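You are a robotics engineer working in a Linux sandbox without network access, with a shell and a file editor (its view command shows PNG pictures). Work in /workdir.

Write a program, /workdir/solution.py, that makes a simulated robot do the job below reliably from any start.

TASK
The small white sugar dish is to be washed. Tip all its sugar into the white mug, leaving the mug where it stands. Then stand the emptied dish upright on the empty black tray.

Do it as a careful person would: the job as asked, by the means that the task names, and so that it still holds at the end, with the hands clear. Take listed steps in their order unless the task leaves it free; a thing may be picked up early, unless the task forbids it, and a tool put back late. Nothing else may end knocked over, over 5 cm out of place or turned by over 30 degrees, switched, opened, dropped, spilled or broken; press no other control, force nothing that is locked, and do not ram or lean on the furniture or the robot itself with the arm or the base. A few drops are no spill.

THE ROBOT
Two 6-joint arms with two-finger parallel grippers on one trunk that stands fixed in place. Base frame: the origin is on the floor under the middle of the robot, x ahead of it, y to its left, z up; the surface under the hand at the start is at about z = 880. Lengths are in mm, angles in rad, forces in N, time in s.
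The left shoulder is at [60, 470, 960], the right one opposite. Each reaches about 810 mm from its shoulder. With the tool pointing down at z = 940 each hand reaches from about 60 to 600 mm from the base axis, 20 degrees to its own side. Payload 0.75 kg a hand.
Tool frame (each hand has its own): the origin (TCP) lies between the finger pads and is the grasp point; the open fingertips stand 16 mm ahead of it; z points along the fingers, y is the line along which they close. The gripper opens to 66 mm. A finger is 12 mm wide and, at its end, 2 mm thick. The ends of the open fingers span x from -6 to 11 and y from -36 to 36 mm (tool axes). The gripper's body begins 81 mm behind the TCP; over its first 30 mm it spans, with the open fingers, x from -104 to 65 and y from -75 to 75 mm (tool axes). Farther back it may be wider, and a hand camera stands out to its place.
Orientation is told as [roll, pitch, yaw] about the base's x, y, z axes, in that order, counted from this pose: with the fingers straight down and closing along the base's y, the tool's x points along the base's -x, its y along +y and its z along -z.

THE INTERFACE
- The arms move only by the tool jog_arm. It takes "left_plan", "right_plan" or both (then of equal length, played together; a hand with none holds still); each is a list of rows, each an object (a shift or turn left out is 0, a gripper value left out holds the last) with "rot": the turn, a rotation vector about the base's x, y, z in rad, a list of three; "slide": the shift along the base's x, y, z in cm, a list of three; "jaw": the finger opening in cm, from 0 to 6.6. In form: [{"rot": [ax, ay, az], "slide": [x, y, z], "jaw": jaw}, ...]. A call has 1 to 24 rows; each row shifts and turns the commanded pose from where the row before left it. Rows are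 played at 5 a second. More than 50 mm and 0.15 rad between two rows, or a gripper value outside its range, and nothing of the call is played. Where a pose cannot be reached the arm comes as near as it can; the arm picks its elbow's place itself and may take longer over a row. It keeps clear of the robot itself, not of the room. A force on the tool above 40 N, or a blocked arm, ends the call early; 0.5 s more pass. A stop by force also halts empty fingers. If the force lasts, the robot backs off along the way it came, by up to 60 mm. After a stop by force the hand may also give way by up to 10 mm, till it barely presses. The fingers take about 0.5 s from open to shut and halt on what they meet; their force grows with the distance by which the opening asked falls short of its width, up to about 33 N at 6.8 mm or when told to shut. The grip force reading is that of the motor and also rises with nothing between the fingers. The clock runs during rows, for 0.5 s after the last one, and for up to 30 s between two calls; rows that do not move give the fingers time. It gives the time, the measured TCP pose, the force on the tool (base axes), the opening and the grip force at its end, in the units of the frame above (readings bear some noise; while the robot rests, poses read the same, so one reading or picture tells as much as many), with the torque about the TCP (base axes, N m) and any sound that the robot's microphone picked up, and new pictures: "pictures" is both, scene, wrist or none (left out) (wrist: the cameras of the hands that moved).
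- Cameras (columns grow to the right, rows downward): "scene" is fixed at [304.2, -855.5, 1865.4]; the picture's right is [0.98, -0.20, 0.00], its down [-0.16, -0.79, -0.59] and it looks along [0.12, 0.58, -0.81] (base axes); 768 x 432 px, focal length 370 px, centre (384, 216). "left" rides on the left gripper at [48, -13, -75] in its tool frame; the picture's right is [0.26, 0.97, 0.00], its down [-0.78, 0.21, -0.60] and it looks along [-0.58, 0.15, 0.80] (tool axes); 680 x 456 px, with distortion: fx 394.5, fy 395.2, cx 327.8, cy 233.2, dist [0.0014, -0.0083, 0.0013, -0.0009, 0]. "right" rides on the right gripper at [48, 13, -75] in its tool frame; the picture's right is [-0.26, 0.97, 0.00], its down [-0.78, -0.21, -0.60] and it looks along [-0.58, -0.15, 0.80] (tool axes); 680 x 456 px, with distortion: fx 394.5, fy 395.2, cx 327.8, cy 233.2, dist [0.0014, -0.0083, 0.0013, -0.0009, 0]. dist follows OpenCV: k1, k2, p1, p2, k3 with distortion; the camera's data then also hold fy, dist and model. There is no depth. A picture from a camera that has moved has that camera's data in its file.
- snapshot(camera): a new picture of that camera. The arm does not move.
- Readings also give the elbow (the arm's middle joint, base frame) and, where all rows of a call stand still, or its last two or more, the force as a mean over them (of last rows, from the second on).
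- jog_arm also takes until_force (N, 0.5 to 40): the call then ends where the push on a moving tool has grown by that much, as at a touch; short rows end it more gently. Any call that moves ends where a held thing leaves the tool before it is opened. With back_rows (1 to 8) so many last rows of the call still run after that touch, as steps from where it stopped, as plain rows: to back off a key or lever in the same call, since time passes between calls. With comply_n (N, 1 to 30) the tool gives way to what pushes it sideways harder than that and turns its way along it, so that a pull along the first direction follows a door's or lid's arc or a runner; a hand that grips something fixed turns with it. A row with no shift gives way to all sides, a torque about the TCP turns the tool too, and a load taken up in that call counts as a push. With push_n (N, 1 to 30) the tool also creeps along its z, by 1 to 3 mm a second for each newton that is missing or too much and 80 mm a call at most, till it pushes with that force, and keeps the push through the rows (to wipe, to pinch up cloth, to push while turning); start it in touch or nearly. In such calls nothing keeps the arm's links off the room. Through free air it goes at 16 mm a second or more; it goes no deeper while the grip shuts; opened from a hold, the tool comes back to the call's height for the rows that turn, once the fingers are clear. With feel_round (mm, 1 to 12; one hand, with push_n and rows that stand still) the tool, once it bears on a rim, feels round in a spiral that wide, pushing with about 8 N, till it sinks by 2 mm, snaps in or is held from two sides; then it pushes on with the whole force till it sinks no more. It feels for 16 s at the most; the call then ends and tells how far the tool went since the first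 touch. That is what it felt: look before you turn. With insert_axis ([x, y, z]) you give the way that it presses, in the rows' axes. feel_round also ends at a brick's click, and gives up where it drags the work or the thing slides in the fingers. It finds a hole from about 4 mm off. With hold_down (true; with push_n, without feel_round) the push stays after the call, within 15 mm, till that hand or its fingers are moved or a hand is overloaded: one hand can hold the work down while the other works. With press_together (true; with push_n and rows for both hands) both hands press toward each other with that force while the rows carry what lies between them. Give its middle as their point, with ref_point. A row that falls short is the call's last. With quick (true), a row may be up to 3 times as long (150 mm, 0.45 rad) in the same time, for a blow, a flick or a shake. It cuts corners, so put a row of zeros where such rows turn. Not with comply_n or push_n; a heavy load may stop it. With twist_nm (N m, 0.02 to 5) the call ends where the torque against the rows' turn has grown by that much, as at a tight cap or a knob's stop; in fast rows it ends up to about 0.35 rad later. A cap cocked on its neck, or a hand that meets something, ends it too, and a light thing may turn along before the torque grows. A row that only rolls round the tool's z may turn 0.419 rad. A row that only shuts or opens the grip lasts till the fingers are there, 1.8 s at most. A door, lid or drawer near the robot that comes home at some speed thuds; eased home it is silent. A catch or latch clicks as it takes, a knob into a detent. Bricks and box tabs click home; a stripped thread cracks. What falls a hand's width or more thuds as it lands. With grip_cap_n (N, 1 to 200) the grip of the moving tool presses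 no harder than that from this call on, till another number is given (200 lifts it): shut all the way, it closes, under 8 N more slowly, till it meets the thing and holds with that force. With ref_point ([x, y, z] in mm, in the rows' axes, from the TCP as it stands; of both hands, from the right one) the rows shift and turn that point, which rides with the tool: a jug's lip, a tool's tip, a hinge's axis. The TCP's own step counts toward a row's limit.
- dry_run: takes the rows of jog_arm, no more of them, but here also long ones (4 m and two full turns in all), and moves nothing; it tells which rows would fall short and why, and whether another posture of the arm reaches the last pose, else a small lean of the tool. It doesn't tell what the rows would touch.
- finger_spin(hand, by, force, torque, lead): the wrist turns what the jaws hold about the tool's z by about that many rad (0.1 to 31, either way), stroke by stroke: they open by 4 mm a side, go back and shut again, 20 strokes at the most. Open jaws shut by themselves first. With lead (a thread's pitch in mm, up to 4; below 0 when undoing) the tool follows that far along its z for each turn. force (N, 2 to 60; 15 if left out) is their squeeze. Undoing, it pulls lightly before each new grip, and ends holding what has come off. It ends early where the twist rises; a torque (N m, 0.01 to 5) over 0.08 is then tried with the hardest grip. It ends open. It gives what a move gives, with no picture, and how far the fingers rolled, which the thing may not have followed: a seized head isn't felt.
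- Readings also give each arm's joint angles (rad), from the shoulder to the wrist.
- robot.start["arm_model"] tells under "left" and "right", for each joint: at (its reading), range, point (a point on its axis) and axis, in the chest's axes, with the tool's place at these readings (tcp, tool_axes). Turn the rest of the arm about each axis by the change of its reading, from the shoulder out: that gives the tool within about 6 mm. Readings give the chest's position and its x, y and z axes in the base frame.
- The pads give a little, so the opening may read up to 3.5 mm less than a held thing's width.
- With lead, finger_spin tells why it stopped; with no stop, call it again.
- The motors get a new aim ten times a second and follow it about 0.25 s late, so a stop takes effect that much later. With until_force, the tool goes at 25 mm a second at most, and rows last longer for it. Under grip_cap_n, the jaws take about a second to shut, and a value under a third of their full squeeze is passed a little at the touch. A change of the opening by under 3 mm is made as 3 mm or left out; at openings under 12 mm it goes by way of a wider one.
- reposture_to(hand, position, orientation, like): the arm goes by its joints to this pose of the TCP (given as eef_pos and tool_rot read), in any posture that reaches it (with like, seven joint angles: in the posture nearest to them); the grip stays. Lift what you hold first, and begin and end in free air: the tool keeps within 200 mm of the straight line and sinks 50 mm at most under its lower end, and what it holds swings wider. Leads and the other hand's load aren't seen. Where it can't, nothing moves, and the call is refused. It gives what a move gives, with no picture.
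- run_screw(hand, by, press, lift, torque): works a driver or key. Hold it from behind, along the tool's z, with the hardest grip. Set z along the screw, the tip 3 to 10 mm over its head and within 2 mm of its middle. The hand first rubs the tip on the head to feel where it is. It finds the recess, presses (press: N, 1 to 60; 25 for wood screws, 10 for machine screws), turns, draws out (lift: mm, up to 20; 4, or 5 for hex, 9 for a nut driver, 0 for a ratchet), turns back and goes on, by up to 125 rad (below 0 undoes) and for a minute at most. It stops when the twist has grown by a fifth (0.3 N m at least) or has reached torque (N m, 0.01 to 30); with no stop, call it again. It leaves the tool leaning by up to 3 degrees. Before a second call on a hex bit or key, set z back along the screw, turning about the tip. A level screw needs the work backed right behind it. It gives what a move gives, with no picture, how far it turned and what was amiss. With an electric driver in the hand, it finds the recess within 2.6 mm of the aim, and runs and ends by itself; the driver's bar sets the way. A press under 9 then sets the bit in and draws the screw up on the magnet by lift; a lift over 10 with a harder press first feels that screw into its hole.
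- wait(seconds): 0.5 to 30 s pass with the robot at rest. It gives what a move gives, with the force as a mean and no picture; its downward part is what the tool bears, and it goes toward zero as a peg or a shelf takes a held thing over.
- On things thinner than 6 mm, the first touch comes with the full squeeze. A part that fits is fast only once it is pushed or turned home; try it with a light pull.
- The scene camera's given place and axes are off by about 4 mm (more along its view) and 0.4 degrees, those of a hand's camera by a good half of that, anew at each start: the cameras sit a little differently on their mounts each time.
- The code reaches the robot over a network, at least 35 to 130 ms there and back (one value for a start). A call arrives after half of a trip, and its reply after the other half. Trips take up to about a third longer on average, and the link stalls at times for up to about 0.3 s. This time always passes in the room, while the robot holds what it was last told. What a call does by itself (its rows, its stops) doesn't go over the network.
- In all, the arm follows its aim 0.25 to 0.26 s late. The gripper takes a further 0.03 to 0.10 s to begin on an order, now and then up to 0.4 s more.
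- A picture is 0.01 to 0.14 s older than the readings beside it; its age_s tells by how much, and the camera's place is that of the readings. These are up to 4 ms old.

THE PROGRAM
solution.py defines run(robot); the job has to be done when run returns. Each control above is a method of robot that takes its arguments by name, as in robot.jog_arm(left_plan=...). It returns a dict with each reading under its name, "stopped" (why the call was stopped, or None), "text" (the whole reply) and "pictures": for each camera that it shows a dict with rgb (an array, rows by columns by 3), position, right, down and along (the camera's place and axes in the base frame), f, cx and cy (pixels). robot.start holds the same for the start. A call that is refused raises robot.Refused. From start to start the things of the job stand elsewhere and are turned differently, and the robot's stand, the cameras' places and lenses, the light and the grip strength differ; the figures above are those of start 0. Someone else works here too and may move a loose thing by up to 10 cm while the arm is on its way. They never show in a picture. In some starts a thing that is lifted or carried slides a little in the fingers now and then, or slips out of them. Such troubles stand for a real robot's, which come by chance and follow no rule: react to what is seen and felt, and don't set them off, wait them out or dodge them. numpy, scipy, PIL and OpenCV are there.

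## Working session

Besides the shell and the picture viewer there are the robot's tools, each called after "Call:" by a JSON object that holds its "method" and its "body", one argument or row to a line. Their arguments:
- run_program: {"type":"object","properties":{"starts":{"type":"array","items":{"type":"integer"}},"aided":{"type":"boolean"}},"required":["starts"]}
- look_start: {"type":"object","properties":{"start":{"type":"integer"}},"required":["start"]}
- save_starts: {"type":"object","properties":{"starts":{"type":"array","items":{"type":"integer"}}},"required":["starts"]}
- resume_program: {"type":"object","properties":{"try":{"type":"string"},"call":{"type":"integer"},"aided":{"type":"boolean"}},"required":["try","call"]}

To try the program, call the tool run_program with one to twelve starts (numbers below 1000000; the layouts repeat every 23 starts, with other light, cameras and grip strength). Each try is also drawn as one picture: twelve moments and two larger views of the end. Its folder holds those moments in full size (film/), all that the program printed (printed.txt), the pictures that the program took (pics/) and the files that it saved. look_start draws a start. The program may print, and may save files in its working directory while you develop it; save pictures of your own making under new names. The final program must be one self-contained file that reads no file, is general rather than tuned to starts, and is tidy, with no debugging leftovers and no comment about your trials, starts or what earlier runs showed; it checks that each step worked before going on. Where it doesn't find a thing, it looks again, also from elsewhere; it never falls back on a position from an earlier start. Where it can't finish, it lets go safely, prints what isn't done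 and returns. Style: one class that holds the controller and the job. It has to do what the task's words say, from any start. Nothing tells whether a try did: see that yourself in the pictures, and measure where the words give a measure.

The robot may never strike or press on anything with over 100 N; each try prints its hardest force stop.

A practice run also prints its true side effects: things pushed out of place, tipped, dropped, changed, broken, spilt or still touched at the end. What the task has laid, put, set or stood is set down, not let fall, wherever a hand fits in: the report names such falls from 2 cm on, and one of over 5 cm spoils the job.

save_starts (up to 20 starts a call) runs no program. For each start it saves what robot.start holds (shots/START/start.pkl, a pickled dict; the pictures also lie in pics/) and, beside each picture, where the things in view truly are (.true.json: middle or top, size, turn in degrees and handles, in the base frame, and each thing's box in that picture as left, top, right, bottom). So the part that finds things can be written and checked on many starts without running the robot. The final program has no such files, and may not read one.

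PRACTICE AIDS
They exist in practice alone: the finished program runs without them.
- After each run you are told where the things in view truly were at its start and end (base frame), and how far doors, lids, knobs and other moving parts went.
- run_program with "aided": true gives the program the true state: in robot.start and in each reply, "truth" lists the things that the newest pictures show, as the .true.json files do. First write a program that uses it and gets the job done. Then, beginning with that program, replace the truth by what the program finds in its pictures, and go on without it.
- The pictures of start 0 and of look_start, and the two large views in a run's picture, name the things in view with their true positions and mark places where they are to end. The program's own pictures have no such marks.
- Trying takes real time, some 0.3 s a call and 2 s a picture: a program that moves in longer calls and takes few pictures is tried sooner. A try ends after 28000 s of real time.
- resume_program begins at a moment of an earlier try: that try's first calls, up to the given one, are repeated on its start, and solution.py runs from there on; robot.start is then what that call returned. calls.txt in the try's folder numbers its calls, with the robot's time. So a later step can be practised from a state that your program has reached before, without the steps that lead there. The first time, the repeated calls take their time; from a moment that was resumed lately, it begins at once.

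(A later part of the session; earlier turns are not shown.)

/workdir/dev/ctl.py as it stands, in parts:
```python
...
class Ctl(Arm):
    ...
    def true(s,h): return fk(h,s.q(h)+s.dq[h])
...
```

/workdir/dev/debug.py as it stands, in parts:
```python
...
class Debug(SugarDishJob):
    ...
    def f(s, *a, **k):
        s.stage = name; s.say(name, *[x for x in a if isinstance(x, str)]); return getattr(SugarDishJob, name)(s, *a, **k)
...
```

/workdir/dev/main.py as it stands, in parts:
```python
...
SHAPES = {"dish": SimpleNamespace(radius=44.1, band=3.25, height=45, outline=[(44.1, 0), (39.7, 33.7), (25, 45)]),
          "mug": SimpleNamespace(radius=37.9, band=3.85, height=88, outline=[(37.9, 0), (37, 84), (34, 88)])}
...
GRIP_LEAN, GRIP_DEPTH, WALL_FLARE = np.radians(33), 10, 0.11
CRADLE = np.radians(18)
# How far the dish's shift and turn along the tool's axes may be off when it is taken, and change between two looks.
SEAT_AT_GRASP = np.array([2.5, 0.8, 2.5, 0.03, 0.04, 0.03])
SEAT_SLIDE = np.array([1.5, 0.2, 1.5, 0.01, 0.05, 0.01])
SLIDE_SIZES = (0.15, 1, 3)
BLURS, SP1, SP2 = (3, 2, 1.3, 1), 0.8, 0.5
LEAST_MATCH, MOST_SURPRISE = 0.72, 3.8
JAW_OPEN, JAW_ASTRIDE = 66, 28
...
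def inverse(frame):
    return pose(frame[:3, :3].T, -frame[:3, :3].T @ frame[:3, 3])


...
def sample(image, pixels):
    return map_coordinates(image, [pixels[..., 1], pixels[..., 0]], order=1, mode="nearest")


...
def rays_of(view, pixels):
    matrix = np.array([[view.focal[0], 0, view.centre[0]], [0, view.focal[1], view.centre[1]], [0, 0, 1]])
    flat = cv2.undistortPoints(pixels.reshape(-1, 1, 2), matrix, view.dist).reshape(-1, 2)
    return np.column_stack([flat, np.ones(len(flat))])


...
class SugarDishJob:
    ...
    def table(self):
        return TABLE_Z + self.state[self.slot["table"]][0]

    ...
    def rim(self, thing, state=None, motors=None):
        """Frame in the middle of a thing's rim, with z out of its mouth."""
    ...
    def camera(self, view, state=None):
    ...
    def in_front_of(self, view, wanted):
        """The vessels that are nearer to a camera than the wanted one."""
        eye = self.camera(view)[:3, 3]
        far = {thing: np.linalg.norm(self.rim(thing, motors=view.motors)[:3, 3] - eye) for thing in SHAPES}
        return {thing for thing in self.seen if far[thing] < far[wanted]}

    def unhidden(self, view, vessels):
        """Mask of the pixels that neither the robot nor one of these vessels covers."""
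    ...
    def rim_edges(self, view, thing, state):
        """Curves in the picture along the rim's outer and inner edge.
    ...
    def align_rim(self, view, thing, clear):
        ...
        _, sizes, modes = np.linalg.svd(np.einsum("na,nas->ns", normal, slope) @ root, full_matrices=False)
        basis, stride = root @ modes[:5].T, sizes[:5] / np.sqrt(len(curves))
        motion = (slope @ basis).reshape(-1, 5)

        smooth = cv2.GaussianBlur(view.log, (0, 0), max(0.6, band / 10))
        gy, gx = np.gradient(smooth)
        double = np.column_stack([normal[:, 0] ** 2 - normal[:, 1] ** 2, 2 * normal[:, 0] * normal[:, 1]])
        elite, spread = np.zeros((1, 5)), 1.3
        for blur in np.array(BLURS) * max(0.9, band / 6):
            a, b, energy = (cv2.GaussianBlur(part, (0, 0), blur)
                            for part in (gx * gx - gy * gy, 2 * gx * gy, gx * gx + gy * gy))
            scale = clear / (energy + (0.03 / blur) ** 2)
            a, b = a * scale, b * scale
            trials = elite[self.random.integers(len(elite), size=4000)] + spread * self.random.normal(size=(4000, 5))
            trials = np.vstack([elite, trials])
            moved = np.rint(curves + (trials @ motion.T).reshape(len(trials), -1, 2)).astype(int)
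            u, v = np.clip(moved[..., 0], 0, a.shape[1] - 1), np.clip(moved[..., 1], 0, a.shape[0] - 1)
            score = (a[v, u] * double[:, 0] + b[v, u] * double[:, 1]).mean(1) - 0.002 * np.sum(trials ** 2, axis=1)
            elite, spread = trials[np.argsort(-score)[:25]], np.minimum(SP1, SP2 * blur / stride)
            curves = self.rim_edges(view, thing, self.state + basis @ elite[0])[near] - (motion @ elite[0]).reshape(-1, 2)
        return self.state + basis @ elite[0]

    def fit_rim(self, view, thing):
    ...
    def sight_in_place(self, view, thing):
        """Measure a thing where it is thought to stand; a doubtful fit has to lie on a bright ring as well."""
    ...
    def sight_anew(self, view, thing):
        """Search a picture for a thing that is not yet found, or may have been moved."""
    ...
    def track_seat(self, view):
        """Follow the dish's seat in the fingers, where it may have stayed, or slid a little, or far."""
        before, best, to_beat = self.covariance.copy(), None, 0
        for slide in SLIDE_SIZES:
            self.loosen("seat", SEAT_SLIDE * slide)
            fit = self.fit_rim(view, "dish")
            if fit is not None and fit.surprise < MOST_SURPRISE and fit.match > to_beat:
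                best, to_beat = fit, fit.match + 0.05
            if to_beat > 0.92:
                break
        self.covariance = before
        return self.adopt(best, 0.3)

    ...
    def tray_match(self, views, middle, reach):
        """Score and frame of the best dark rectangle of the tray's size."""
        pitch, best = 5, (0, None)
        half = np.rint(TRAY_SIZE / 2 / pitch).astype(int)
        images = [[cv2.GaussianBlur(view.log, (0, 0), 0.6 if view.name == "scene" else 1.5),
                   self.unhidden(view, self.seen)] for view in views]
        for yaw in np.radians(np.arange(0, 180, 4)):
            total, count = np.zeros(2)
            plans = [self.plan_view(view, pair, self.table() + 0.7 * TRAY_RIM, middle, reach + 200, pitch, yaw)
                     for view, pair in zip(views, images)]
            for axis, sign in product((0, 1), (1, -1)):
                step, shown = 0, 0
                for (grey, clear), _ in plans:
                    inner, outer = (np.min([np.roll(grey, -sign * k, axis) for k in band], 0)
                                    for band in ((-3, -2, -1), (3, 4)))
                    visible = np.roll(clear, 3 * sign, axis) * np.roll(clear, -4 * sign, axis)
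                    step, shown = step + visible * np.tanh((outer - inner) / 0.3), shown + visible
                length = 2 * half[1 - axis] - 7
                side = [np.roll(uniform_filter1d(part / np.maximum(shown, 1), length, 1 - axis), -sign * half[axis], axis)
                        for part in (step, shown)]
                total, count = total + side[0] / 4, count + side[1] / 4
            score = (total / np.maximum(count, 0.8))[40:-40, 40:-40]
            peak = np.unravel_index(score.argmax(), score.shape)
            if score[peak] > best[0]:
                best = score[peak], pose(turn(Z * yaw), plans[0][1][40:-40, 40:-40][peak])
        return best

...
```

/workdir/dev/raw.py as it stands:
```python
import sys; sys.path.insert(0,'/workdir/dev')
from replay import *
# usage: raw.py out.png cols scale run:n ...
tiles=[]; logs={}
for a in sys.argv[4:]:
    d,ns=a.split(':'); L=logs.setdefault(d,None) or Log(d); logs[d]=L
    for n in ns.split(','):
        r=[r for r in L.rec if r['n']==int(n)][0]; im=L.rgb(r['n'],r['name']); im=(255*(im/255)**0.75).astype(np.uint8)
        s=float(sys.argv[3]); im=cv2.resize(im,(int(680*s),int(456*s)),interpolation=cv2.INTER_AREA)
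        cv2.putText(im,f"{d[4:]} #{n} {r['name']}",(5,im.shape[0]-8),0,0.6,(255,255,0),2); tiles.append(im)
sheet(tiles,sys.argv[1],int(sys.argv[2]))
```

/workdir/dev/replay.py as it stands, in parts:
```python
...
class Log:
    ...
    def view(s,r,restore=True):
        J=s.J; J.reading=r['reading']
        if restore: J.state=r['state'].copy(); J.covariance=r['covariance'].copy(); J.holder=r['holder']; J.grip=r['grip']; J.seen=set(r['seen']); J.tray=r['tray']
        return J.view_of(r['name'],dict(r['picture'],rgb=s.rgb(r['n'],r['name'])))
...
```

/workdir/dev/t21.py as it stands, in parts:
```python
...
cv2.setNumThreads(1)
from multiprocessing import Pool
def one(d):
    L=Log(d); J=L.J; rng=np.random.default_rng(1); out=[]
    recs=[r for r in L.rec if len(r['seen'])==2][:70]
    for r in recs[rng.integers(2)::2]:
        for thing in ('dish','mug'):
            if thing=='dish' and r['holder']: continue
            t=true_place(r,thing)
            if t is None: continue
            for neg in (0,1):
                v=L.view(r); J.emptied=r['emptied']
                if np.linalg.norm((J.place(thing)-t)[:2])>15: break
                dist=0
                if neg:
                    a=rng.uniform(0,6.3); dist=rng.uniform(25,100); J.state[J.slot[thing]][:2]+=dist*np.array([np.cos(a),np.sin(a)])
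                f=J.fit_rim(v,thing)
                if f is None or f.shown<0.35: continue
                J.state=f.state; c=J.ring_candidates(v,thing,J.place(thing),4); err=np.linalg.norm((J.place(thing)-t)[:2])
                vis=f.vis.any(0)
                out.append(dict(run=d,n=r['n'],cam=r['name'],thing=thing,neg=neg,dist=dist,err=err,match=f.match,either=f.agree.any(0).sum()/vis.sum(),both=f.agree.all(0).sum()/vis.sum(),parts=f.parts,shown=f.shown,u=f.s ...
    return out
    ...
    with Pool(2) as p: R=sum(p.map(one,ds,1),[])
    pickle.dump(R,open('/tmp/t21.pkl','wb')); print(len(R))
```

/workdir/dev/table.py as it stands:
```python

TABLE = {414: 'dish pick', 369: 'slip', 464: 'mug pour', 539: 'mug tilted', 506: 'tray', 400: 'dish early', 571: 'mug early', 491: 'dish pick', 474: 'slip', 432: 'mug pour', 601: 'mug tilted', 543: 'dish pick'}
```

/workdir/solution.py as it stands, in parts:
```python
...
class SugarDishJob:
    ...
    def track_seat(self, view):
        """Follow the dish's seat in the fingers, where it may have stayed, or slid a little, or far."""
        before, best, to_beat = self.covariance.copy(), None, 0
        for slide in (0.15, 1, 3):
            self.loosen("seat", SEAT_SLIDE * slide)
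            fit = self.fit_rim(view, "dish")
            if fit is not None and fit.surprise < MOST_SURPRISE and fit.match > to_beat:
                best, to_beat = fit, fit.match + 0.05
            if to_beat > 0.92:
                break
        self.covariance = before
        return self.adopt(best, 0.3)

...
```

```bash
cd /workdir; python - <<'E'
s=open('dev/t21.py').read()
s=s.replace("from multiprocessing import Pool","from multiprocessing import Pool\nimport main\nV=eval(sys.argv[1])").replace("def one(d):\n","def one(d):\n    for k,x in V.items(): setattr(main,k,x)\n")
s=s.replace("                vis=f.vis.any(0)\n","").replace("either=f.agree.any(0).sum()/vis.sum(),both=f.agree.all(0).sum()/vis.sum(),","")
s=s.replace("    pickle.dump(R,open('/tmp/t21.pkl','wb')); print(len(R))","""    P=[r for r in R if not r['neg']]; N=[r for r in R if r['neg'] and r['err']>15]
    ok=lambda r: r['match']>0.72 and r['u']<3.8 and (r['parts'].min()>0.85 or r['ring']>0)
    print(V,len(P),'pass %.3f'%np.mean([ok(r) for r in P]),'match %.3f'%np.mean([r['match'] for r in P]),'err %.2f'%np.mean([r['err'] for r in P if ok(r)]),'false',[(r['run'],r['n'],r['cam'],r['thing'],round(r['err'])) for r in N if ok(r)])""")
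open('dev/t21.py','w').write(s)
E
python dev/t21.py "dict(BLURS=(3,1.5,1,0.6,0.4),SP2=0.8,SP1=0.6)"; python dev/t21.py "dict(BLURS=(2,1.3,0.8,0.5),SP2=1,SP1=0.8)"
```

```text
{'BLURS': (3, 1.5, 1, 0.6, 0.4), 'SP2': 0.8, 'SP1': 0.6} 603 pass 0.982 match 0.947 err 4.84 false [('013_start36', 10, 'right', 'dish', 45), ('013_start39', 4, 'left', 'dish', 79), ('014_start48', 4, 'left', 'dish', 34), ('014_start53', 4, 'left', 'dish', 81)]
{'BLURS': (2, 1.3, 0.8, 0.5), 'SP2': 1, 'SP1': 0.8} 601 pass 0.985 match 0.949 err 4.84 false [('013_start36', 10, 'right', 'dish', 45), ('013_start39', 4, 'left', 'dish', 79), ('014_start48', 4, 'left', 'dish', 34), ('014_start53', 4, 'left', 'dish', 80)]
```

```bash
cd /workdir; python - <<'E'
s=open('dev/main.py').read()
def rep(a,b,n=1):
    global s
    assert s.count(a)==n,(a,s.count(a)); s=s.replace(a,b)
rep("SLIDE_SIZES = (0.15, 1, 3)\nBLURS, SP1, SP2 = (3, 2, 1.3, 1), 0.8, 0.5\n","")
rep("in SLIDE_SIZES:","in (0.15, 1, 3):")
rep("np.array(BLURS)","np.array([2, 1.3, 0.8, 0.5])")
rep("np.minimum(SP1, SP2 * blur / stride)","np.minimum(0.8, blur / stride)")
rep("""            curves = self.rim_edges(view, thing, self.state + basis @ elite[0])[near] - (motion @ elite[0]).reshape(-1, 2)
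        return self.state + basis @ elite[0]
""","""            best = self.state + basis @ elite[0]
            curves = self.rim_edges(view, thing, best)[near] - (motion @ elite[0]).reshape(-1, 2)
        return best
""")
rep("[2.5, 0.8, 2.5, 0.03, 0.04, 0.03]","[2.5, 1.2, 2.5, 0.05, 0.05, 0.04]")
rep("[1.5, 0.2, 1.5, 0.01, 0.05, 0.01]","[1.5, 0.4, 1.5, 0.015, 0.06, 0.015]")
open('dev/main.py','w').write(s)
E
awk 'length>120{print FILENAME":"FNR": "$0}' dev/main.py; python -m pyflakes dev/main.py 2>&1 | head; python -m pycodestyle --max-line-length=120 dev/main.py 2>&1 | head
```

```text
dev/main.py:510:             if (thing in self.seen and self.sight_in_place(view, thing)) or (not shown and self.sight_anew(view, thing)):
dev/main.py:566:                 side = [np.roll(uniform_filter1d(part / np.maximum(shown, 1), length, 1 - axis), -sign * half[axis], axis)
python3.13: No module named pyflakes
python3.13: No module named pycodestyle
```

```bash
cd /workdir; python - <<'E'
s=open('dev/main.py').read()
def rep(a,b,n=1):
    global s
    assert s.count(a)==n,(a,s.count(a)); s=s.replace(a,b)
rep("""            if (thing in self.seen and self.sight_in_place(view, thing)) or (not shown and self.sight_anew(view, thing)):
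""","""            in_place = thing in self.seen and self.sight_in_place(view, thing)
            if in_place or (not shown and self.sight_anew(view, thing)):
""")
rep("""                length = 2 * half[1 - axis] - 7
                side = [np.roll(uniform_filter1d(part / np.maximum(shown, 1), length, 1 - axis), -sign * half[axis], axis)
                        for part in (step, shown)]
                total, count = total + side[0] / 4, count + side[1] / 4
""","""                length, offset = 2 * half[1 - axis] - 7, -sign * half[axis]
                side = [np.roll(uniform_filter1d(part / np.maximum(shown, 1), length, 1 - axis), offset, axis)
                        for part in (step, shown)]
                total, count = total + side[0] / 4, count + side[1] / 4
""")
rep("CRADLE = np.radians(18)\n","CRADLE = np.radians(18)  # lean of the full dish while it is carried\n")
open('dev/main.py','w').write(s)
E
cp dev/main.py dev/main_v6.py
python - <<'E'
import ast,re
src=open('/workdir/dev/main.py').read(); t=ast.parse(src)
names=[n.name for n in ast.walk(t) if isinstance(n,ast.FunctionDef)]+[x.id for n in t.body if isinstance(n,ast.Assign) for g in n.targets for x in ast.walk(g) if isinstance(x,ast.Name)]
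print('unused',[n for n in names if len(re.findall(r'\b'+n+r'\b',src))<2])
E
python - <<'E'
import json,glob
T={}
sc=['dish pick','slip','mug pour','mug tilted','tray','dish early','mug early','dish pick','mug pour','mug early','dish early','slip']
for s,k in zip(range(62,74),sc):
    f=glob.glob(f'/workdir/shots/{s%23}/pics/*scene.true.json')[0]; J=json.load(open(f)); J=J['things'] if isinstance(J,dict) else J
    T[int([t for t in J if t['name']=='mug'][0]['centre'][0])]=k
print(len(T)); open('/workdir/dev/table.py','w').write(f'\nTABLE = {T}\n')
E
cat dev/main.py dev/debug.py dev/table.py dev/fake.py > solution.py; cat dev/table.py
```

```text
unused ['__init__']
12

TABLE = {458: 'dish pick', 542: 'slip', 427: 'mug pour', 414: 'mug tilted', 369: 'tray', 464: 'dish early', 539: 'mug early', 506: 'dish pick', 400: 'mug pour', 571: 'mug early', 491: 'dish early', 474: 'slip'}
```

Call:
{"method": "run_program", "body": {
  "starts": [62,63,64,65,66,67,68,69,70,71,72,73],
  "aided": true
}}

```text
start 62: the program ran to its end; ended at 134 s after 104 calls; force stops 0; side effects: none; picture: runs/021_start62/film.png
truly, at the start (base frame, mm): sugar dish middle [402.0, 22.0, 903.0], turned 54.0 degrees; mug middle [458.0, -131.0, 924.0], turned -95.0 degrees; black tray top [496.0, -461.0, 884.0], turned 58.0 degrees; kettle switch middle [634.0, 462.0, 918.0], turned to 0.0 degrees (shut 0.0, open 14.0)
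truly, at the end (base frame, mm): sugar dish middle [499.0, -457.0, 906.0], turned 3.0 degrees; mug middle [458.0, -131.0, 924.0], turned -95.0 degrees; black tray top [496.0, -461.0, 884.0], turned 58.0 degrees; serving tray middle [496.0, -461.0, 889.0], turned 58.0 degrees
truly, parts that move: kettle switch turns from 0 (shut) to 14 (open) degrees: 0 at the start, 0 to 0 on the way, 0 at the end; top drawer slides from 0 (shut) to 370 (open) mm: 0 at the start, 0 to 0 on the way, 0 at the end
scenario dish pick
Setback: the dish or the mug is no longer where it stood.
Done: the sugar is in the mug and the dish stands on the black tray.
F 24; FAKE dish [-55.  -24.5] @16; dish anew by scene 60 @19

start 63: the program ran to its end; ended at 171 s after 129 calls; force stops 0; side effects: none; picture: runs/021_start63/film.png
truly, at the start (base frame, mm): sugar dish middle [493.0, 144.0, 903.0], turned 169.0 degrees; mug middle [542.0, -133.0, 924.0], turned 113.0 degrees; black tray top [505.0, -511.0, 884.0], turned -129.0 degrees; kettle switch middle [634.0, 462.0, 918.0], turned to 0.0 degrees (shut 0.0, open 14.0)
truly, at the end (base frame, mm): sugar dish middle [509.0, -508.0, 906.0], turned 78.0 degrees; mug middle [542.0, -133.0, 924.0], turned 113.0 degrees; black tray top [505.0, -511.0, 884.0], turned -129.0 degrees; serving tray middle [505.0, -511.0, 889.0], turned -129.0 degrees
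truly, parts that move: kettle switch turns from 0 (shut) to 14 (open) degrees: 0 at the start, 0 to 0 on the way, 0 at the end; top drawer slides from 0 (shut) to 370 (open) mm: 0 at the start, 0 to 0 on the way, 0 at the end; spray bottle trigger turns from 0 (shut) to 20 (open) degrees: -0 at the start, -0 to -0 on the way, -0 at the end
scenario slip
Done: the sugar is in the mug and the dish stands on the black tray.
F 32; FAKE slip @23; seat lost @27; seat lost @32; seat lost @72; seat lost @74; slide z-2 r-3 @78

start 64: the program ran to its end; ended at 110 s after 92 calls; force stops 0; side effects: none; picture: runs/021_start64/film.png
truly, at the start (base frame, mm): sugar dish middle [459.0, 5.0, 903.0], turned 139.0 degrees; mug middle [427.0, -133.0, 924.0], turned 91.0 degrees; black tray top [399.0, -438.0, 884.0], turned 1.0 degrees; kettle switch middle [584.0, 462.0, 918.0], turned to 0.0 degrees (shut 0.0, open 14.0); kettle lid middle [681.0, 514.0, 1095.0], turned to -0.0 degrees (shut 0.0, open 82.0); serving tray middle [399.0, -438.0, 889.0], turned 1.0 degrees; kettle middle [680.0, 486.0, 994.0], turned -90.0 degrees
truly, at the end (base frame, mm): sugar dish middle [393.0, -427.0, 906.0], turned 98.0 degrees; mug middle [427.0, -133.0, 924.0], turned 91.0 degrees; black tray top [399.0, -438.0, 884.0], turned 1.0 degrees; serving tray middle [399.0, -438.0, 889.0], turned 1.0 degrees
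truly, parts that move: kettle switch turns from 0 (shut) to 14 (open) degrees: 0 at the start, 0 to 0 on the way, 0 at the end; kettle lid turns from 0 (shut) to 82 (open) degrees: -0 at the start, -0 to -0 on the way, -0 at the end; spray bottle trigger turns from 0 (shut) to 20 (open) degrees: -0 at the start, -0 to -0 on the way, -0 at the end
scenario mug pour
Setback: the mug has been moved.
Done: the sugar is in the mug and the dish stands on the black tray.
F 30; FAKE mug [ 5.4 59.8] @30; mug anew by scene 60 @34

start 65: the program ran to its end; ended at 167 s after 134 calls; force stops 0; side effects: none; picture: runs/021_start65/film.png
truly, at the start (base frame, mm): sugar dish middle [495.0, 118.0, 903.0], turned -87.0 degrees; mug middle [414.0, -136.0, 924.0], turned 54.0 degrees; black tray top [443.0, -449.0, 884.0], turned -113.0 degrees; kettle switch middle [634.0, 412.0, 918.0], turned to 0.0 degrees (shut 0.0, open 14.0); serving tray middle [443.0, -449.0, 889.0], turned -113.0 degrees
truly, at the end (base frame, mm): sugar dish middle [456.0, -456.0, 906.0], turned -161.0 degrees; mug middle [414.0, -136.0, 924.0], turned 54.0 degrees; black tray top [443.0, -449.0, 884.0], turned -113.0 degrees; serving tray middle [443.0, -449.0, 889.0], turned -113.0 degrees
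truly, parts that move: kettle switch turns from 0 (shut) to 14 (open) degrees: 0 at the start, 0 to 0 on the way, 0 at the end; kettle lid turns from 0 (shut) to 82 (open) degrees: -0 at the start, -0 to -0 on the way, -0 at the end; top drawer slides from 0 (shut) to 370 (open) mm: 0 at the start, 0 to 0 on the way, 0 at the end
scenario mug tilted
Setback: the mug has been moved.
Done: the sugar is in the mug and the dish stands on the black tray.
F 25; FAKE mug [ 52.2 -41.1] @74; mug anew by scene 67 @76

start 66: the program ran to its end; ended at 111 s after 88 calls; force stops 0; side effects: none; picture: runs/021_start66/film.png
truly, at the start (base frame, mm): sugar dish middle [306.0, 108.0, 903.0], turned 10.0 degrees; mug middle [369.0, -158.0, 924.0], turned 45.0 degrees; black tray top [378.0, -479.0, 884.0], turned 85.0 degrees; kettle switch middle [584.0, 462.0, 918.0], turned to 0.0 degrees (shut 0.0, open 14.0); serving tray middle [378.0, -479.0, 889.0], turned 85.0 degrees; kettle middle [680.0, 486.0, 994.0], turned -90.0 degrees
truly, at the end (base frame, mm): sugar dish middle [398.0, -472.0, 906.0], turned -63.0 degrees; mug middle [369.0, -158.0, 924.0], turned 45.0 degrees; black tray top [378.0, -479.0, 884.0], turned 85.0 degrees; serving tray middle [378.0, -479.0, 889.0], turned 85.0 degrees
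truly, parts that move: kettle switch turns from 0 (shut) to 14 (open) degrees: 0 at the start, 0 to 0 on the way, 0 at the end; top drawer slides from 0 (shut) to 370 (open) mm: 0 at the start, 0 to 0 on the way, 0 at the end
scenario tray
Done: the sugar is in the mug and the dish stands on the black tray.
F 29; FAKE tray [-58.6 -32.2] @69

start 67: the program ran to its end; ended at 150 s after 117 calls; force stops 0; side effects: none; picture: runs/021_start67/film.png
truly, at the start (base frame, mm): sugar dish middle [447.0, 144.0, 903.0], turned 5.0 degrees; mug middle [464.0, -110.0, 924.0], turned -91.0 degrees; black tray top [412.0, -460.0, 884.0], turned -55.0 degrees; kettle switch middle [584.0, 462.0, 918.0], turned to 0.0 degrees (shut 0.0, open 14.0); kettle lid middle [681.0, 514.0, 1095.0], turned to -0.0 degrees (shut 0.0, open 82.0); kettle middle [680.0, 486.0, 994.0], turned -90.0 degrees; serving tray middle [412.0, -460.0, 889.0], turned -55.0 degrees
truly, at the end (base frame, mm): sugar dish middle [426.0, -448.0, 906.0], turned -71.0 degrees; mug middle [464.0, -110.0, 924.0], turned -91.0 degrees; black tray top [412.0, -460.0, 884.0], turned -55.0 degrees; serving tray middle [412.0, -460.0, 889.0], turned -55.0 degrees
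truly, parts that move: kettle switch turns from 0 (shut) to 14 (open) degrees: 0 at the start, 0 to 0 on the way, 0 at the end; kettle lid turns from 0 (shut) to 82 (open) degrees: -0 at the start, -0 to -0 on the way, -0 at the end; top drawer slides from 0 (shut) to 370 (open) mm: 0 at the start, 0 to 0 on the way, 0 at the end; spray bottle trigger turns from 0 (shut) to 20 (open) degrees: -0 at the start, -0 to -0 on the way, -0 at the end
scenario dish early
Done: the sugar is in the mug and the dish stands on the black tray.
F 29; FAKE dish [-31.9 -37. ] @0; dish anew by scene 49 @1; slide z-1 r-4 @25; slide z1 r-3 @88; slide z0 r-4 @105

start 68: the program ran to its end; ended at 106 s after 87 calls; force stops 0; side effects: none; picture: runs/021_start68/film.png
truly, at the start (base frame, mm): sugar dish middle [407.0, 77.0, 903.0], turned -65.0 degrees; mug middle [539.0, -163.0, 924.0], turned 167.0 degrees; black tray top [407.0, -507.0, 884.0], turned 25.0 degrees; kettle switch middle [584.0, 462.0, 918.0], turned to 0.0 degrees (shut 0.0, open 14.0); kettle lid middle [681.0, 514.0, 1095.0], turned to -0.0 degrees (shut 0.0, open 82.0); kettle middle [680.0, 486.0, 994.0], turned -90.0 degrees
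truly, at the end (base frame, mm): sugar dish middle [415.0, -511.0, 906.0], turned -128.0 degrees; mug middle [539.0, -163.0, 924.0], turned 167.0 degrees; black tray top [407.0, -507.0, 884.0], turned 25.0 degrees; serving tray middle [407.0, -507.0, 889.0], turned 25.0 degrees
truly, parts that move: kettle switch turns from 0 (shut) to 14 (open) degrees: 0 at the start, 0 to 0 on the way, 0 at the end; kettle lid turns from 0 (shut) to 82 (open) degrees: -0 at the start, -0 to -0 on the way, -0 at the end; spray bottle trigger turns from 0 (shut) to 20 (open) degrees: -0 at the start, -0 to -0 on the way, -0 at the end
scenario mug early
Done: the sugar is in the mug and the dish stands on the black tray.
F 34; FAKE mug [-31.9 -37. ] @0; mug anew by scene 49 @3

start 69: the program ran to its end; ended at 481 s after 399 calls; force stops 0; side effects: none; picture: runs/021_start69/film.png
truly, at the start (base frame, mm): sugar dish middle [484.0, 147.0, 903.0], turned 118.0 degrees; mug middle [506.0, -192.0, 924.0], turned 153.0 degrees; black tray top [495.0, -514.0, 884.0], turned -13.0 degrees; kettle switch middle [634.0, 412.0, 918.0], turned to 0.0 degrees (shut 0.0, open 14.0); serving tray middle [495.0, -514.0, 889.0], turned -13.0 degrees
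truly, at the end (base frame, mm): sugar dish middle [395.0, -68.0, 903.0], turned 107.0 degrees; mug middle [506.0, -192.0, 924.0], turned 153.0 degrees; black tray top [495.0, -514.0, 884.0], turned -13.0 degrees
truly, parts that move: kettle switch turns from 0 (shut) to 14 (open) degrees: 0 at the start, 0 to 0 on the way, 0 at the end; kettle lid turns from 0 (shut) to 82 (open) degrees: -0 at the start, -0 to -0 on the way, -0 at the end; top drawer slides from 0 (shut) to 370 (open) mm: 0 at the start, 0 to 0 on the way, 0 at the end; spray bottle trigger turns from 0 (shut) to 20 (open) degrees: -0 at the start, -0 to -0 on the way, -0 at the end
scenario dish pick
Setback: the dish or the mug is no longer where it stood.
Setback: sugar is left in the dish.
Setback: sugar is left in the dish.
Setback: sugar is left in the dish.
Setback: sugar is left in the dish.
Setback: sugar is left in the dish.
Setback: sugar is left in the dish.
Setback: sugar is left in the dish.
Setback: sugar is left in the dish.
Not done: the sugar is not all in the mug and the dish does not stand on the black tray.
F 31; FAKE dish [44.9 46.9] @11; dish anew by left 63 @15; slide z7 r-9 @84; slide z0 r-8 @122; seat lost @130; slide z5 r-2 @134; slide z1 r4 @172; slide z2 r-4 @202; slide z-4 r-2 @274; slide z-4 r2 @342; seat lost @387; seat lost @392

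start 70: the program ran to its end; ended at 110 s after 91 calls; force stops 0; side effects: none; picture: runs/021_start70/film.png
truly, at the start (base frame, mm): sugar dish middle [386.0, -11.0, 903.0], turned 111.0 degrees; mug middle [400.0, -170.0, 924.0], turned -10.0 degrees; black tray top [449.0, -453.0, 884.0], turned -28.0 degrees; serving tray middle [449.0, -453.0, 889.0], turned -28.0 degrees; kettle switch middle [634.0, 412.0, 918.0], turned to 0.0 degrees (shut 0.0, open 14.0)
truly, at the end (base frame, mm): sugar dish middle [462.0, -451.0, 906.0], turned 57.0 degrees; mug middle [400.0, -170.0, 924.0], turned -10.0 degrees; black tray top [449.0, -453.0, 884.0], turned -28.0 degrees; serving tray middle [449.0, -453.0, 889.0], turned -28.0 degrees
truly, parts that move: kettle switch turns from 0 (shut) to 14 (open) degrees: 0 at the start, 0 to 0 on the way, 0 at the end; top drawer slides from 0 (shut) to 370 (open) mm: 0 at the start, 0 to 0 on the way, 0 at the end
scenario mug pour
Setback: the mug has been moved.
Done: the sugar is in the mug and the dish stands on the black tray.
F 26; FAKE mug [62.2 20.2] @29; slide z6 r-10 @32; mug anew by left 65 @34; slide z1 r-4 @43; slide z0 r-3 @63; slide z-4 r-6 @78; seat lost @82

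start 71: the program ran to its end; ended at 104 s after 83 calls; force stops 0; side effects: none; picture: runs/021_start71/film.png
truly, at the start (base frame, mm): sugar dish middle [400.0, -34.0, 903.0], turned 82.0 degrees; mug middle [571.0, -58.0, 924.0], turned 174.0 degrees; black tray top [513.0, -309.0, 884.0], turned -11.0 degrees; kettle switch middle [633.0, 463.0, 918.0], turned to 0.0 degrees (shut 0.0, open 14.0); serving tray middle [513.0, -309.0, 889.0], turned -11.0 degrees
truly, at the end (base frame, mm): sugar dish middle [517.0, -297.0, 906.0], turned 52.0 degrees; mug middle [571.0, -58.0, 924.0], turned 174.0 degrees; black tray top [513.0, -309.0, 884.0], turned -11.0 degrees; serving tray middle [513.0, -309.0, 889.0], turned -11.0 degrees
truly, parts that move: kettle switch turns from 0 (shut) to 14 (open) degrees: 0 at the start, 0 to 0 on the way, 0 at the end; top drawer slides from 0 (shut) to 370 (open) mm: 0 at the start, 0 to 0 on the way, 0 at the end; spray bottle trigger turns from 0 (shut) to 20 (open) degrees: -0 at the start, -0 to -0 on the way, -0 at the end
scenario mug early
Done: the sugar is in the mug and the dish stands on the black tray.
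F 36; FAKE mug [-31.9 -37. ] @0; mug anew by scene 50 @3

start 72: the program ran to its end; ended at 110 s after 87 calls; force stops 0; side effects: none; picture: runs/021_start72/film.png
truly, at the start (base frame, mm): sugar dish middle [320.0, 34.0, 903.0], turned -79.0 degrees; mug middle [491.0, -140.0, 924.0], turned -152.0 degrees; black tray top [454.0, -433.0, 884.0], turned -120.0 degrees; kettle switch middle [584.0, 462.0, 918.0], turned to 0.0 degrees (shut 0.0, open 14.0); kettle middle [680.0, 486.0, 994.0], turned -90.0 degrees; serving tray middle [454.0, -433.0, 889.0], turned -120.0 degrees
truly, at the end (base frame, mm): sugar dish middle [453.0, -424.0, 906.0], turned -135.0 degrees; mug middle [491.0, -140.0, 924.0], turned -152.0 degrees; black tray top [454.0, -433.0, 884.0], turned -120.0 degrees; serving tray middle [454.0, -433.0, 889.0], turned -120.0 degrees
truly, parts that move: kettle switch turns from 0 (shut) to 14 (open) degrees: 0 at the start, 0 to 0 on the way, 0 at the end; spray bottle trigger turns from 0 (shut) to 20 (open) degrees: -0 at the start, -0 to -0 on the way, -0 at the end
scenario dish early
Done: the sugar is in the mug and the dish stands on the black tray.
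F 30; FAKE dish [-31.9 -37. ] @0; dish anew by scene 49 @1

start 73: the program ran to its end; ended at 168 s after 126 calls; force stops 0; side effects: something was spilt; picture: runs/021_start73/film.png
truly, at the start (base frame, mm): sugar dish middle [301.0, 10.0, 903.0], turned -70.0 degrees; mug middle [474.0, -172.0, 924.0], turned 150.0 degrees; black tray top [422.0, -531.0, 884.0], turned 171.0 degrees; kettle switch middle [584.0, 362.0, 918.0], turned to 0.0 degrees (shut 0.0, open 14.0); kettle lid middle [681.0, 414.0, 1095.0], turned to -0.0 degrees (shut 0.0, open 82.0); serving tray middle [422.0, -531.0, 889.0], turned 171.0 degrees; kettle middle [680.0, 386.0, 994.0], turned -90.0 degrees
truly, at the end (base frame, mm): sugar dish middle [428.0, -532.0, 906.0], turned 171.0 degrees; mug middle [474.0, -174.0, 924.0], turned 153.0 degrees; black tray top [422.0, -531.0, 884.0], turned 171.0 degrees; serving tray middle [422.0, -531.0, 889.0], turned 171.0 degrees
truly, parts that move: kettle switch turns from 0 (shut) to 14 (open) degrees: 0 at the start, 0 to 0 on the way, 0 at the end; kettle lid turns from 0 (shut) to 82 (open) degrees: -0 at the start, -0 to -0 on the way, -0 at the end; top drawer slides from 0 (shut) to 370 (open) mm: 0 at the start, 0 to 0 on the way, 0 at the end; spray bottle trigger turns from 0 (shut) to 20 (open) degrees: -0 at the start, -0 to -0 on the way, -0 at the end
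scenario slip
Setback: the dish has slipped from the fingers.
Done: the sugar is in the mug and the dish stands on the black tray.
F 32; FAKE slip @34; slide z8 r-11 @113
```

```bash
cd /workdir; grep -h "seat\|grain\|SETBACK\|plan" runs/021_start69/log.txt | sed -n 8,50p | cut -c1-200; python - <<'E'
import re
L=open('/workdir/runs/021_start69/log.txt').read().splitlines()
ns=[re.match(r'\[ *(\d+)',L[i-k]).group(1) for i,l in enumerate(L) if 'SETBACK sugar' in l for k in [next(k for k in range(1,9) if 'grain' in L[i-k])]]
open('/tmp/ns','w').write(','.join(ns[:3])); print(ns)
E
grep -n "FAKE\|SETBACK\|anew" runs/021_start73/log.txt | cut -c1-200; python dev/raw.py /tmp/a.png 3 0.9 021_start69:$(cat /tmp/ns) 021_start73:$(python - <<'E'
import pickle
R=pickle.load(open('/workdir/runs/021_start73/log.pkl','rb'))['records']
print(','.join([str(r['n']) for r in R if r['n']>34 and r['name']=='right'][:3]))
E
)
```

```text
[ 81 105.5]   plan swing -75 lip -50 draw 0 ease 1.00 room 0.28
[ 84 112.5]   right seat OK  ([48 38 13] s0.81 u1.5) ([ 0 62 92] s0.73 u4.5) ([59 77 92] s0.78 u2.8) [ 3.9  0.7  8.1 -2.9 -9.   2.4] err [ 3.2 -2.7 -0.8] tilt 10.8/10 w 3.4 grain 0.580
[ 88 116.3]   right seat OK  ([98 72 92] s0.79 u1.3) [ 4.2  0.7  9.7 -3.2 -8.2  2.4] err [ 3.2 -2.5 -3. ] tilt 29.9/30 w 3.4 grain 0.610
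[ 92 119.0]   right seat OK  ([98 87 88] s0.79 u1.6) [ 4.1  0.5 10.2 -3.1 -8.   2.2] err [ 3.4 -1.8 -3.6] tilt 52.1/51 w 3.4 grain 0.674
[ 96 122.0]   right seat OK  ([100  78  96] s0.79 u1.4) [ 4.   0.4 10.4 -3.  -8.1  2. ] err [ 3.6 -0.5 -2.8] tilt 63.7/63 w 3.4 grain 0.815
[100 124.7]   right seat OK  ([100  82 100] s0.80 u1.2) [ 3.9  0.4 10.6 -2.9 -8.1  1.9] err [ 3.1  0.1 -3.1] tilt 72.6/72 w 3.4 grain 0.922
[104 127.8]   right seat OK  ([100  82 100] s0.81 u1.1) [ 3.8  0.4 10.8 -2.7 -8.2  1.8] err [ 3.7 -0.8 -2.6] tilt 79.7/79 w 3.4 grain 0.934
[106 130.3]   right seat OK  ([ 98  85 100] s0.81 u0.9) [ 3.7  0.4 10.9 -2.6 -8.2  1.8] err [ 3.1 -0.1 -3.4] tilt 86.9/86 w 3.4 grain 1.000
[108 132.9]   right seat OK  ([100  88 100] s0.81 u0.8) [ 3.6  0.4 11.  -2.4 -8.2  1.7] err [ 3.5  0.3 -2.6] tilt 93.9/93 w 3.4 grain 0.988
[110 135.7]   right seat OK  ([ 98  85 100] s0.81 u0.7) [ 3.5  0.4 11.  -2.2 -8.3  1.7] err [ 3.3 -0.3 -2.1] tilt 101.8/101 w 3.1 grain 0.841
[112 138.6]   right seat OK  ([100  85 100] s0.81 u0.6) [ 3.4  0.4 11.1 -2.1 -8.3  1.7] err [ 3.4  0.1 -1.1] tilt 110.8/110 w 3.1 grain 0.098
[114 141.7]   right seat OK  ([100  90 100] s0.81 u0.6) [ 3.4  0.4 11.  -2.  -8.3  1.6] err [ 2.7  0.4 -1. ] tilt 121.0/120 w 3.1 grain 0.239
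[117 146.7]   right seat OK  ([100  87  64] s0.81 u0.6) [ 3.4  0.4 11.  -1.8 -8.3  1.6] err [ 2.8  0.3 -0.5] tilt 131.0/130 w 3.1 grain 0.252
[119 153.8] SETBACK sugar is left in the dish
[120 153.8]   plan swing -68 lip -60 draw 0 ease 0.95 room 0.28
[122 155.8]   right seat OK  ([28 17  0] s0.80 u6.6) ([ 28  72 100] s0.81 u2.8) ([ 34  82 100] s0.81 u1.0) [  5.3   1.   11.2  -1.6 -16.4   2.2] err [ 3.  -2.6 -0.7] tilt 8.2/6 w 2.2 grain 0.020
[126 159.7]   right seat OK  ([ 44  97 100] s0.81 u0.4) [  5.    1.2  10.7  -1.6 -16.4   2.3] err [ 3.3 -2.5 -0.4] tilt 29.6/30 w 2.2 grain 0.000
[130 162.5]   right seat --  ([68 23  0] s0.84 u5.0) ([17 70 33] s0.90 u3.4) ([28 68 46] s0.86 u2.5) [  5.    1.2  10.7  -1.6 -16.4   2.3] err [ 2.  -3.5  1.6] tilt 51.6/50 w 2.2 grain 0.001
[134 165.9]   right seat OK  ([65 33  0] s0.84 u5.1) ([ 42  62 100] s0.82 u1.9) ([ 98  88 100] s0.82 u1.1) [  4.7   1.   15.2  -0.6 -18.3   1.6] err [ 3.2 -2.1 -2.5] tilt 62.1/62 w 2.2 grain 0.026
[138 169.0]   right seat OK  ([100  98 100] s0.82 u0.3) [  4.9   0.9  15.4  -0.5 -18.2   1.4] err [ 3.9 -2.3 -2. ] tilt 72.9/73 w 2.2 grain 0.001
[142 172.1]   right seat OK  ([100  98 100] s0.82 u0.3) [  4.9   0.9  15.4  -0.4 -18.2   1.3] err [ 3.3 -1.9 -2.5] tilt 80.0/80 w 2.2 grain 0.006
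[144 174.6]   right seat OK  ([100 100 100] s0.82 u0.2) [  5.    0.9  15.4  -0.4 -18.2   1.2] err [ 2.7 -1.1 -2. ] tilt 86.6/86 w 2.2 grain 0.021
[146 177.1]   right seat OK  ([100 100 100] s0.82 u0.3) [  5.    0.8  15.4  -0.3 -18.2   1.2] err [ 3.5 -1.1 -1.9] tilt 94.2/94 w 2.2 grain 0.034
[148 179.9]   right seat OK  ([100 100  96] s0.81 u0.3) [  5.1   0.8  15.5  -0.3 -18.1   1.1] err [ 2.8 -0.6 -1.3] tilt 101.8/101 w 2.2 grain 0.069
[150 182.8]   right seat OK  ([100 100  96] s0.82 u0.3) [  5.1   0.8  15.5  -0.3 -18.1   1. ] err [ 2.7 -0.7 -1.5] tilt 110.8/110 w 2.2 grain 0.191
[152 185.9]   right seat OK  ([100 100  78] s0.82 u0.3) [  5.1   0.8  15.5  -0.2 -18.1   1. ] err [ 3.2 -1.  -1.2] tilt 120.8/120 w 2.2 grain 0.182
[155 190.8]   right seat OK  ([100  97  74] s0.82 u0.3) [  5.2   0.8  15.5  -0.1 -18.1   1. ] err [ 2.9 -0.7 -0.5] tilt 131.3/131 w 2.2 grain 0.218
[157 198.0] SETBACK sugar is left in the dish
[158 198.0]   plan swing -38 lip -90 draw 0 ease 0.60 room 0.28
[160 200.7]   right seat OK  ([88 82 33] s0.80 u2.5) ([ 88 100  62] s0.83 u2.1) [  5.2   0.3  14.4   1.2 -20.8   0.7] err [ 4.4 -3.9  0. ] tilt 3.2/2 w 2.2 grain 0.019
[164 204.0]   right seat OK  ([93 98 61] s0.82 u0.8) [  5.4   0.1  14.8   1.6 -20.2   0.7] err [ 3.6 -4.8 -1.3] tilt 30.0/33 w 2.2 grain 0.008
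[168 206.7]   right seat OK  ([ 98 100  67] s0.82 u0.8) [  5.6  -0.1  15.1   1.8 -19.8   0.5] err [ 3.5 -5.  -2.7] tilt 51.3/54 w 2.2 grain 0.011
[172 209.6]   right seat OK  ([100  80  53] s0.84 u1.0) ([ 97 100  70] s0.79 u2.4) [  5.8   0.2  16.5   0.7 -16.1   2.1] err [ 2.1 -2.  -4. ] tilt 65.7/67 w 2.2 grain 0.040
[176 212.5]   right seat OK  ([ 98 100  72] s0.81 u0.9) [  4.8   0.3  16.8   0.7 -16.3   3.2] err [ 2.  -1.8 -3.3] tilt 73.7/75 w 2.2 grain 0.035
[180 215.6]   right seat OK  ([100 100  88] s0.81 u0.7) [  4.2   0.4  16.8   0.8 -16.5   3.9] err [ 3.  -1.3 -3.2] tilt 80.2/81 w 2.2 grain 0.014
[182 218.1]   right seat OK  ([100 100 100] s0.81 u0.5) [  3.8   0.5  16.8   0.8 -16.6   4.2] err [ 2.3 -1.3 -2.6] tilt 86.9/87 w 2.2 grain 0.016
[184 220.6]   right seat OK  ([100 100  96] s0.81 u0.3) [  3.7   0.5  16.8   0.7 -16.7   4.3] err [ 2.6 -1.  -2.1] tilt 94.0/94 w 2.2 grain 0.034
[186 223.3]   right seat OK  ([100 100  96] s0.82 u0.4) [  3.5   0.5  16.8   0.8 -16.9   4.3] err [ 2.6 -0.8 -1.5] tilt 102.0/102 w 2.2 grain 0.064
[188 226.2]   right seat OK  ([100 100  85] s0.82 u0.3) [  3.4   0.5  16.8   0.8 -17.    4.4] err [ 2.9 -0.5 -2.2] tilt 111.0/111 w 2.2 grain 0.094
[190 229.3]   right seat OK  ([100 100  89] s0.82 u0.2) [  3.4   0.5  16.8   0.8 -17.1   4.4] err [ 2.8  0.  -1.4] tilt 121.1/121 w 2.2 grain 0.185
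[193 234.2]   right seat OK  ([100 100 100] s0.82 u0.3) [  3.3   0.5  16.7   0.9 -17.2   4.4] err [ 2.6 -0.2 -0.5] tilt 131.0/131 w 2.2 grain 0.206
[195 241.4] SETBACK sugar is left in the dish
[196 241.4]   plan swing -53 lip -80 draw 0 ease 0.62 room 0.28
['117', '155', '193', '231', '269', '307', '345', '383']
2:[  0   0.0]   #0 scene mug anew OK  ring0.97 ([100  96] s0.93 u0.2) [ 490.8 -183.7  968.1] err [ 2.1 -3.2  0.1] tilt 0.0/0
12:[  5   7.9]   #4 right dish anew OK  ring0.89 ([98 86] s0.85 u0.5) [304.3  11.  925.9] err [3.3 1.  0.4] tilt 0.0/0
58:[ 39  57.2] SETBACK the dish has slipped from the fingers
```

View /tmp/a.png

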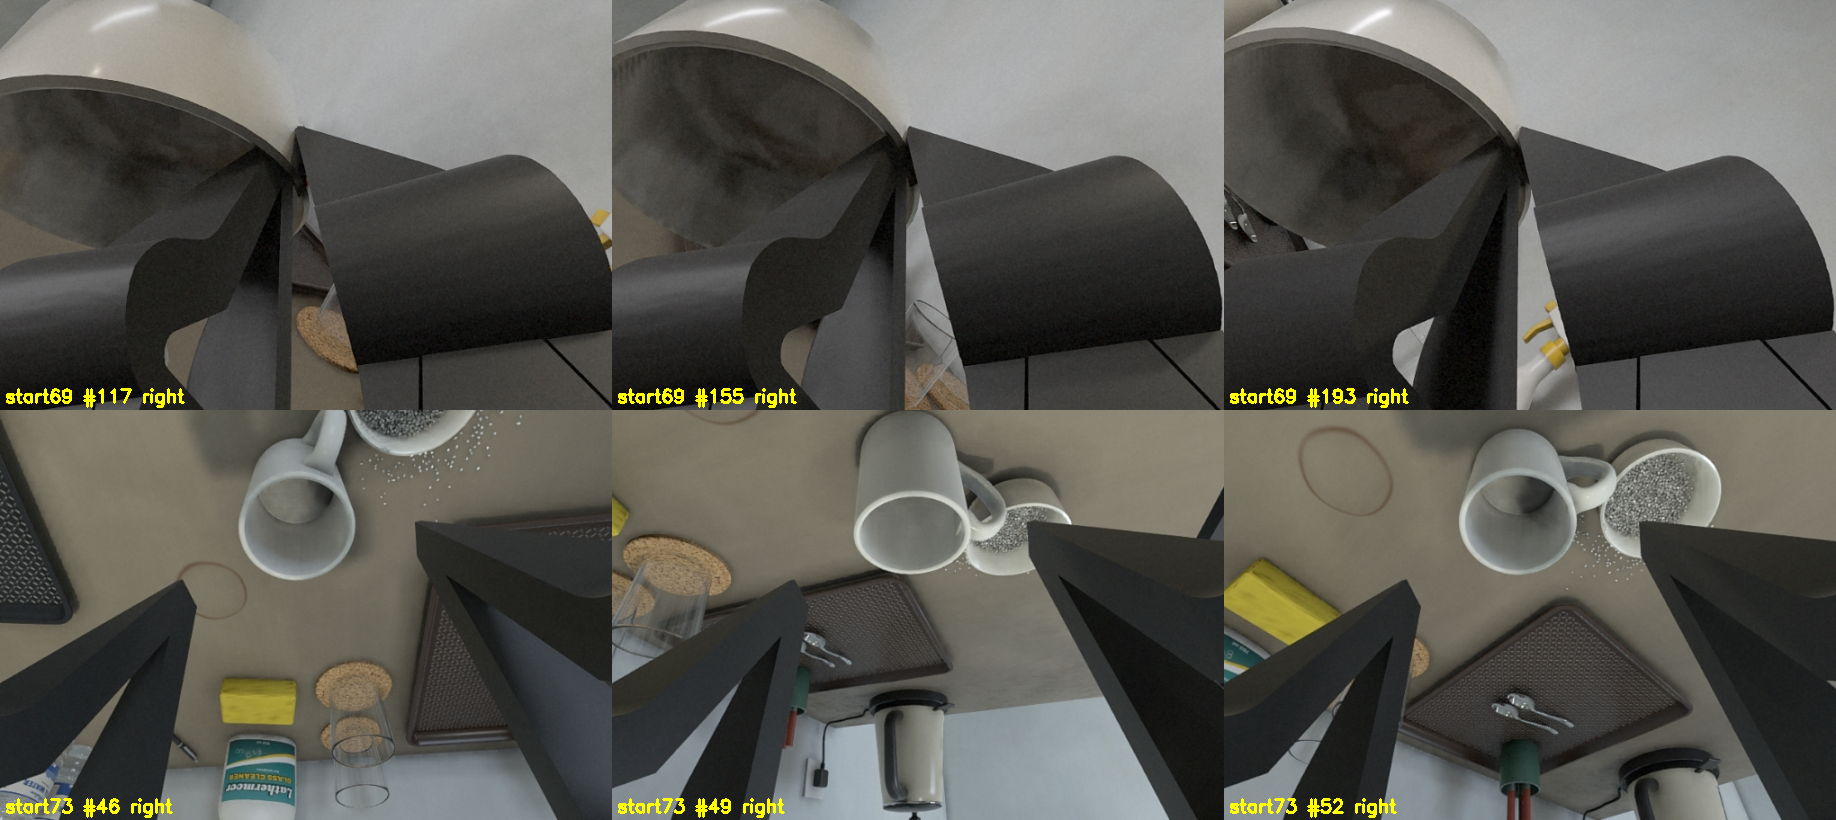

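```bash
cd /workdir; cat > dev/t26.py <<'E'
import sys,glob,os; os.environ['OMP_NUM_THREADS']='1'; os.environ['OPENBLAS_NUM_THREADS']='1'; sys.path.insert(0,'/workdir/dev')
from replay import *
cv2.setNumThreads(1)
from multiprocessing import Pool
VAR=[(12,1.3,.012),(12,1.3,.018),(40,1.3,.009),(40,1.3,.012),(80,1.3,.007),(80,1.3,.009),(40,2,.006),(40,2,.008),(80,2,.005)]
def grain(self,view):
        shape = SHAPES["dish"]
        eye = inverse(self.rim("dish", motors=view.motors)) @ self.camera(view)
        rows, columns = np.mgrid[:view.grey.shape[0]:3, :view.grey.shape[1]:3].reshape(2, -1)
        slant = rays_of(view, np.column_stack([columns, rows]).astype(float)) @ eye[:3, :3].T
        hit = eye[:2, 3] - slant[:, :2] * eye[2, 3] / np.minimum(slant[:, 2:], -1e-3)
        clear = cv2.erode(self.unhidden(view, self.in_front_of(view, "dish")), np.ones((15, 15)))
        inside = (np.linalg.norm(hit, axis=1) < shape.radius - 8) & (clear[rows, columns] > 0); out=[]
        for off,b,th in VAR:
            gy, gx = np.gradient(cv2.GaussianBlur(np.log(view.grey+off), (0, 0), b))
            xx, xy, yy = (cv2.GaussianBlur(part, (0, 0), 4) for part in (gx * gx, gx * gy, gy * gy))
            weakest = np.sqrt(np.maximum((xx + yy) / 2 - np.hypot((xx - yy) / 2, xy), 0))
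            out.append(np.sum(weakest[rows, columns][inside] > th) / max(inside.sum(), 1))
        return out
def one(d):
    L=Log(d); J=L.J; out=[]; done=False
    for i,r in enumerate(L.rec[:-1]):
        if r['name']=='scene': continue
        t=r['truth'].get('sugar dish'); kind=None
        if not t: continue
        if r['holder']==r['name']:
            if t['tilt']>125: kind='held empty'; done=True
            elif 83<t['tilt']<96 and not done: kind='held full'
        elif not r['holder'] and r['stage']=='inspect' and not done and r['name']=='right': kind='stand full'
        elif not r['holder'] and r['emptied'] and r['name']=='right' and r['stage']=='set_down': kind='stand empty'
        if not kind: continue
        v=L.view(r)
        if L.rec[i+1]['holder']==r['holder']: J.state=L.rec[i+1]['state'].copy()
        if kind=='stand full':
            c=J.rim_edges(v,'dish',J.state)
            if sample(J.unhidden(v,J.in_front_of(v,'dish')),c).mean()<.95: continue
        out.append((kind,d,r['n'],grain(J,v)))
    return out
if __name__=='__main__':
    ds=[d.split('/')[-1] for p in ('014_*','020_*','021_*') for d in sorted(glob.glob('/workdir/runs/'+p))]
    with Pool(2) as p: R=sum(p.map(one,ds,1),[])
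    np.set_printoptions(precision=3); print(VAR)
    for k in ('held empty','held full','stand empty','stand full'):
        A=np.array([r[3] for r in R if r[0]==k]); print(k,len(A))
        for q in ((50,90,100) if 'empty' in k else (0,10,50)): print('  ',q,np.percentile(A,q,axis=0))
E
python dev/t26.py
```

```text
[(12, 1.3, 0.012), (12, 1.3, 0.018), (40, 1.3, 0.009), (40, 1.3, 0.012), (80, 1.3, 0.007), (80, 1.3, 0.009), (40, 2, 0.006), (40, 2, 0.008), (80, 2, 0.005)]
held empty 42
   50 [0.021 0.    0.003 0.    0.    0.    0.008 0.    0.   ]
   90 [0.223 0.029 0.039 0.005 0.006 0.    0.044 0.009 0.008]
   100 [0.304 0.05  0.052 0.01  0.011 0.001 0.056 0.016 0.014]
held full 67
   0 [0.831 0.811 0.831 0.813 0.824 0.811 0.828 0.808 0.821]
   10 [0.961 0.946 0.956 0.946 0.952 0.941 0.958 0.945 0.95 ]
   50 [1.    0.998 1.    0.998 0.999 0.998 0.999 0.998 0.999]
stand empty 34
   50 [0.059 0.02  0.075 0.041 0.083 0.052 0.133 0.074 0.122]
   90 [0.076 0.038 0.101 0.054 0.109 0.063 0.174 0.097 0.169]
   100 [0.094 0.045 0.116 0.066 0.125 0.076 0.2   0.11  0.18 ]
stand full 121
   0 [0.293 0.114 0.3   0.167 0.291 0.25  0.287 0.233 0.273]
   10 [0.39  0.31  0.394 0.34  0.394 0.352 0.399 0.331 0.386]
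   50 [0.585 0.515 0.599 0.546 0.598 0.549 0.595 0.534 0.583]
```

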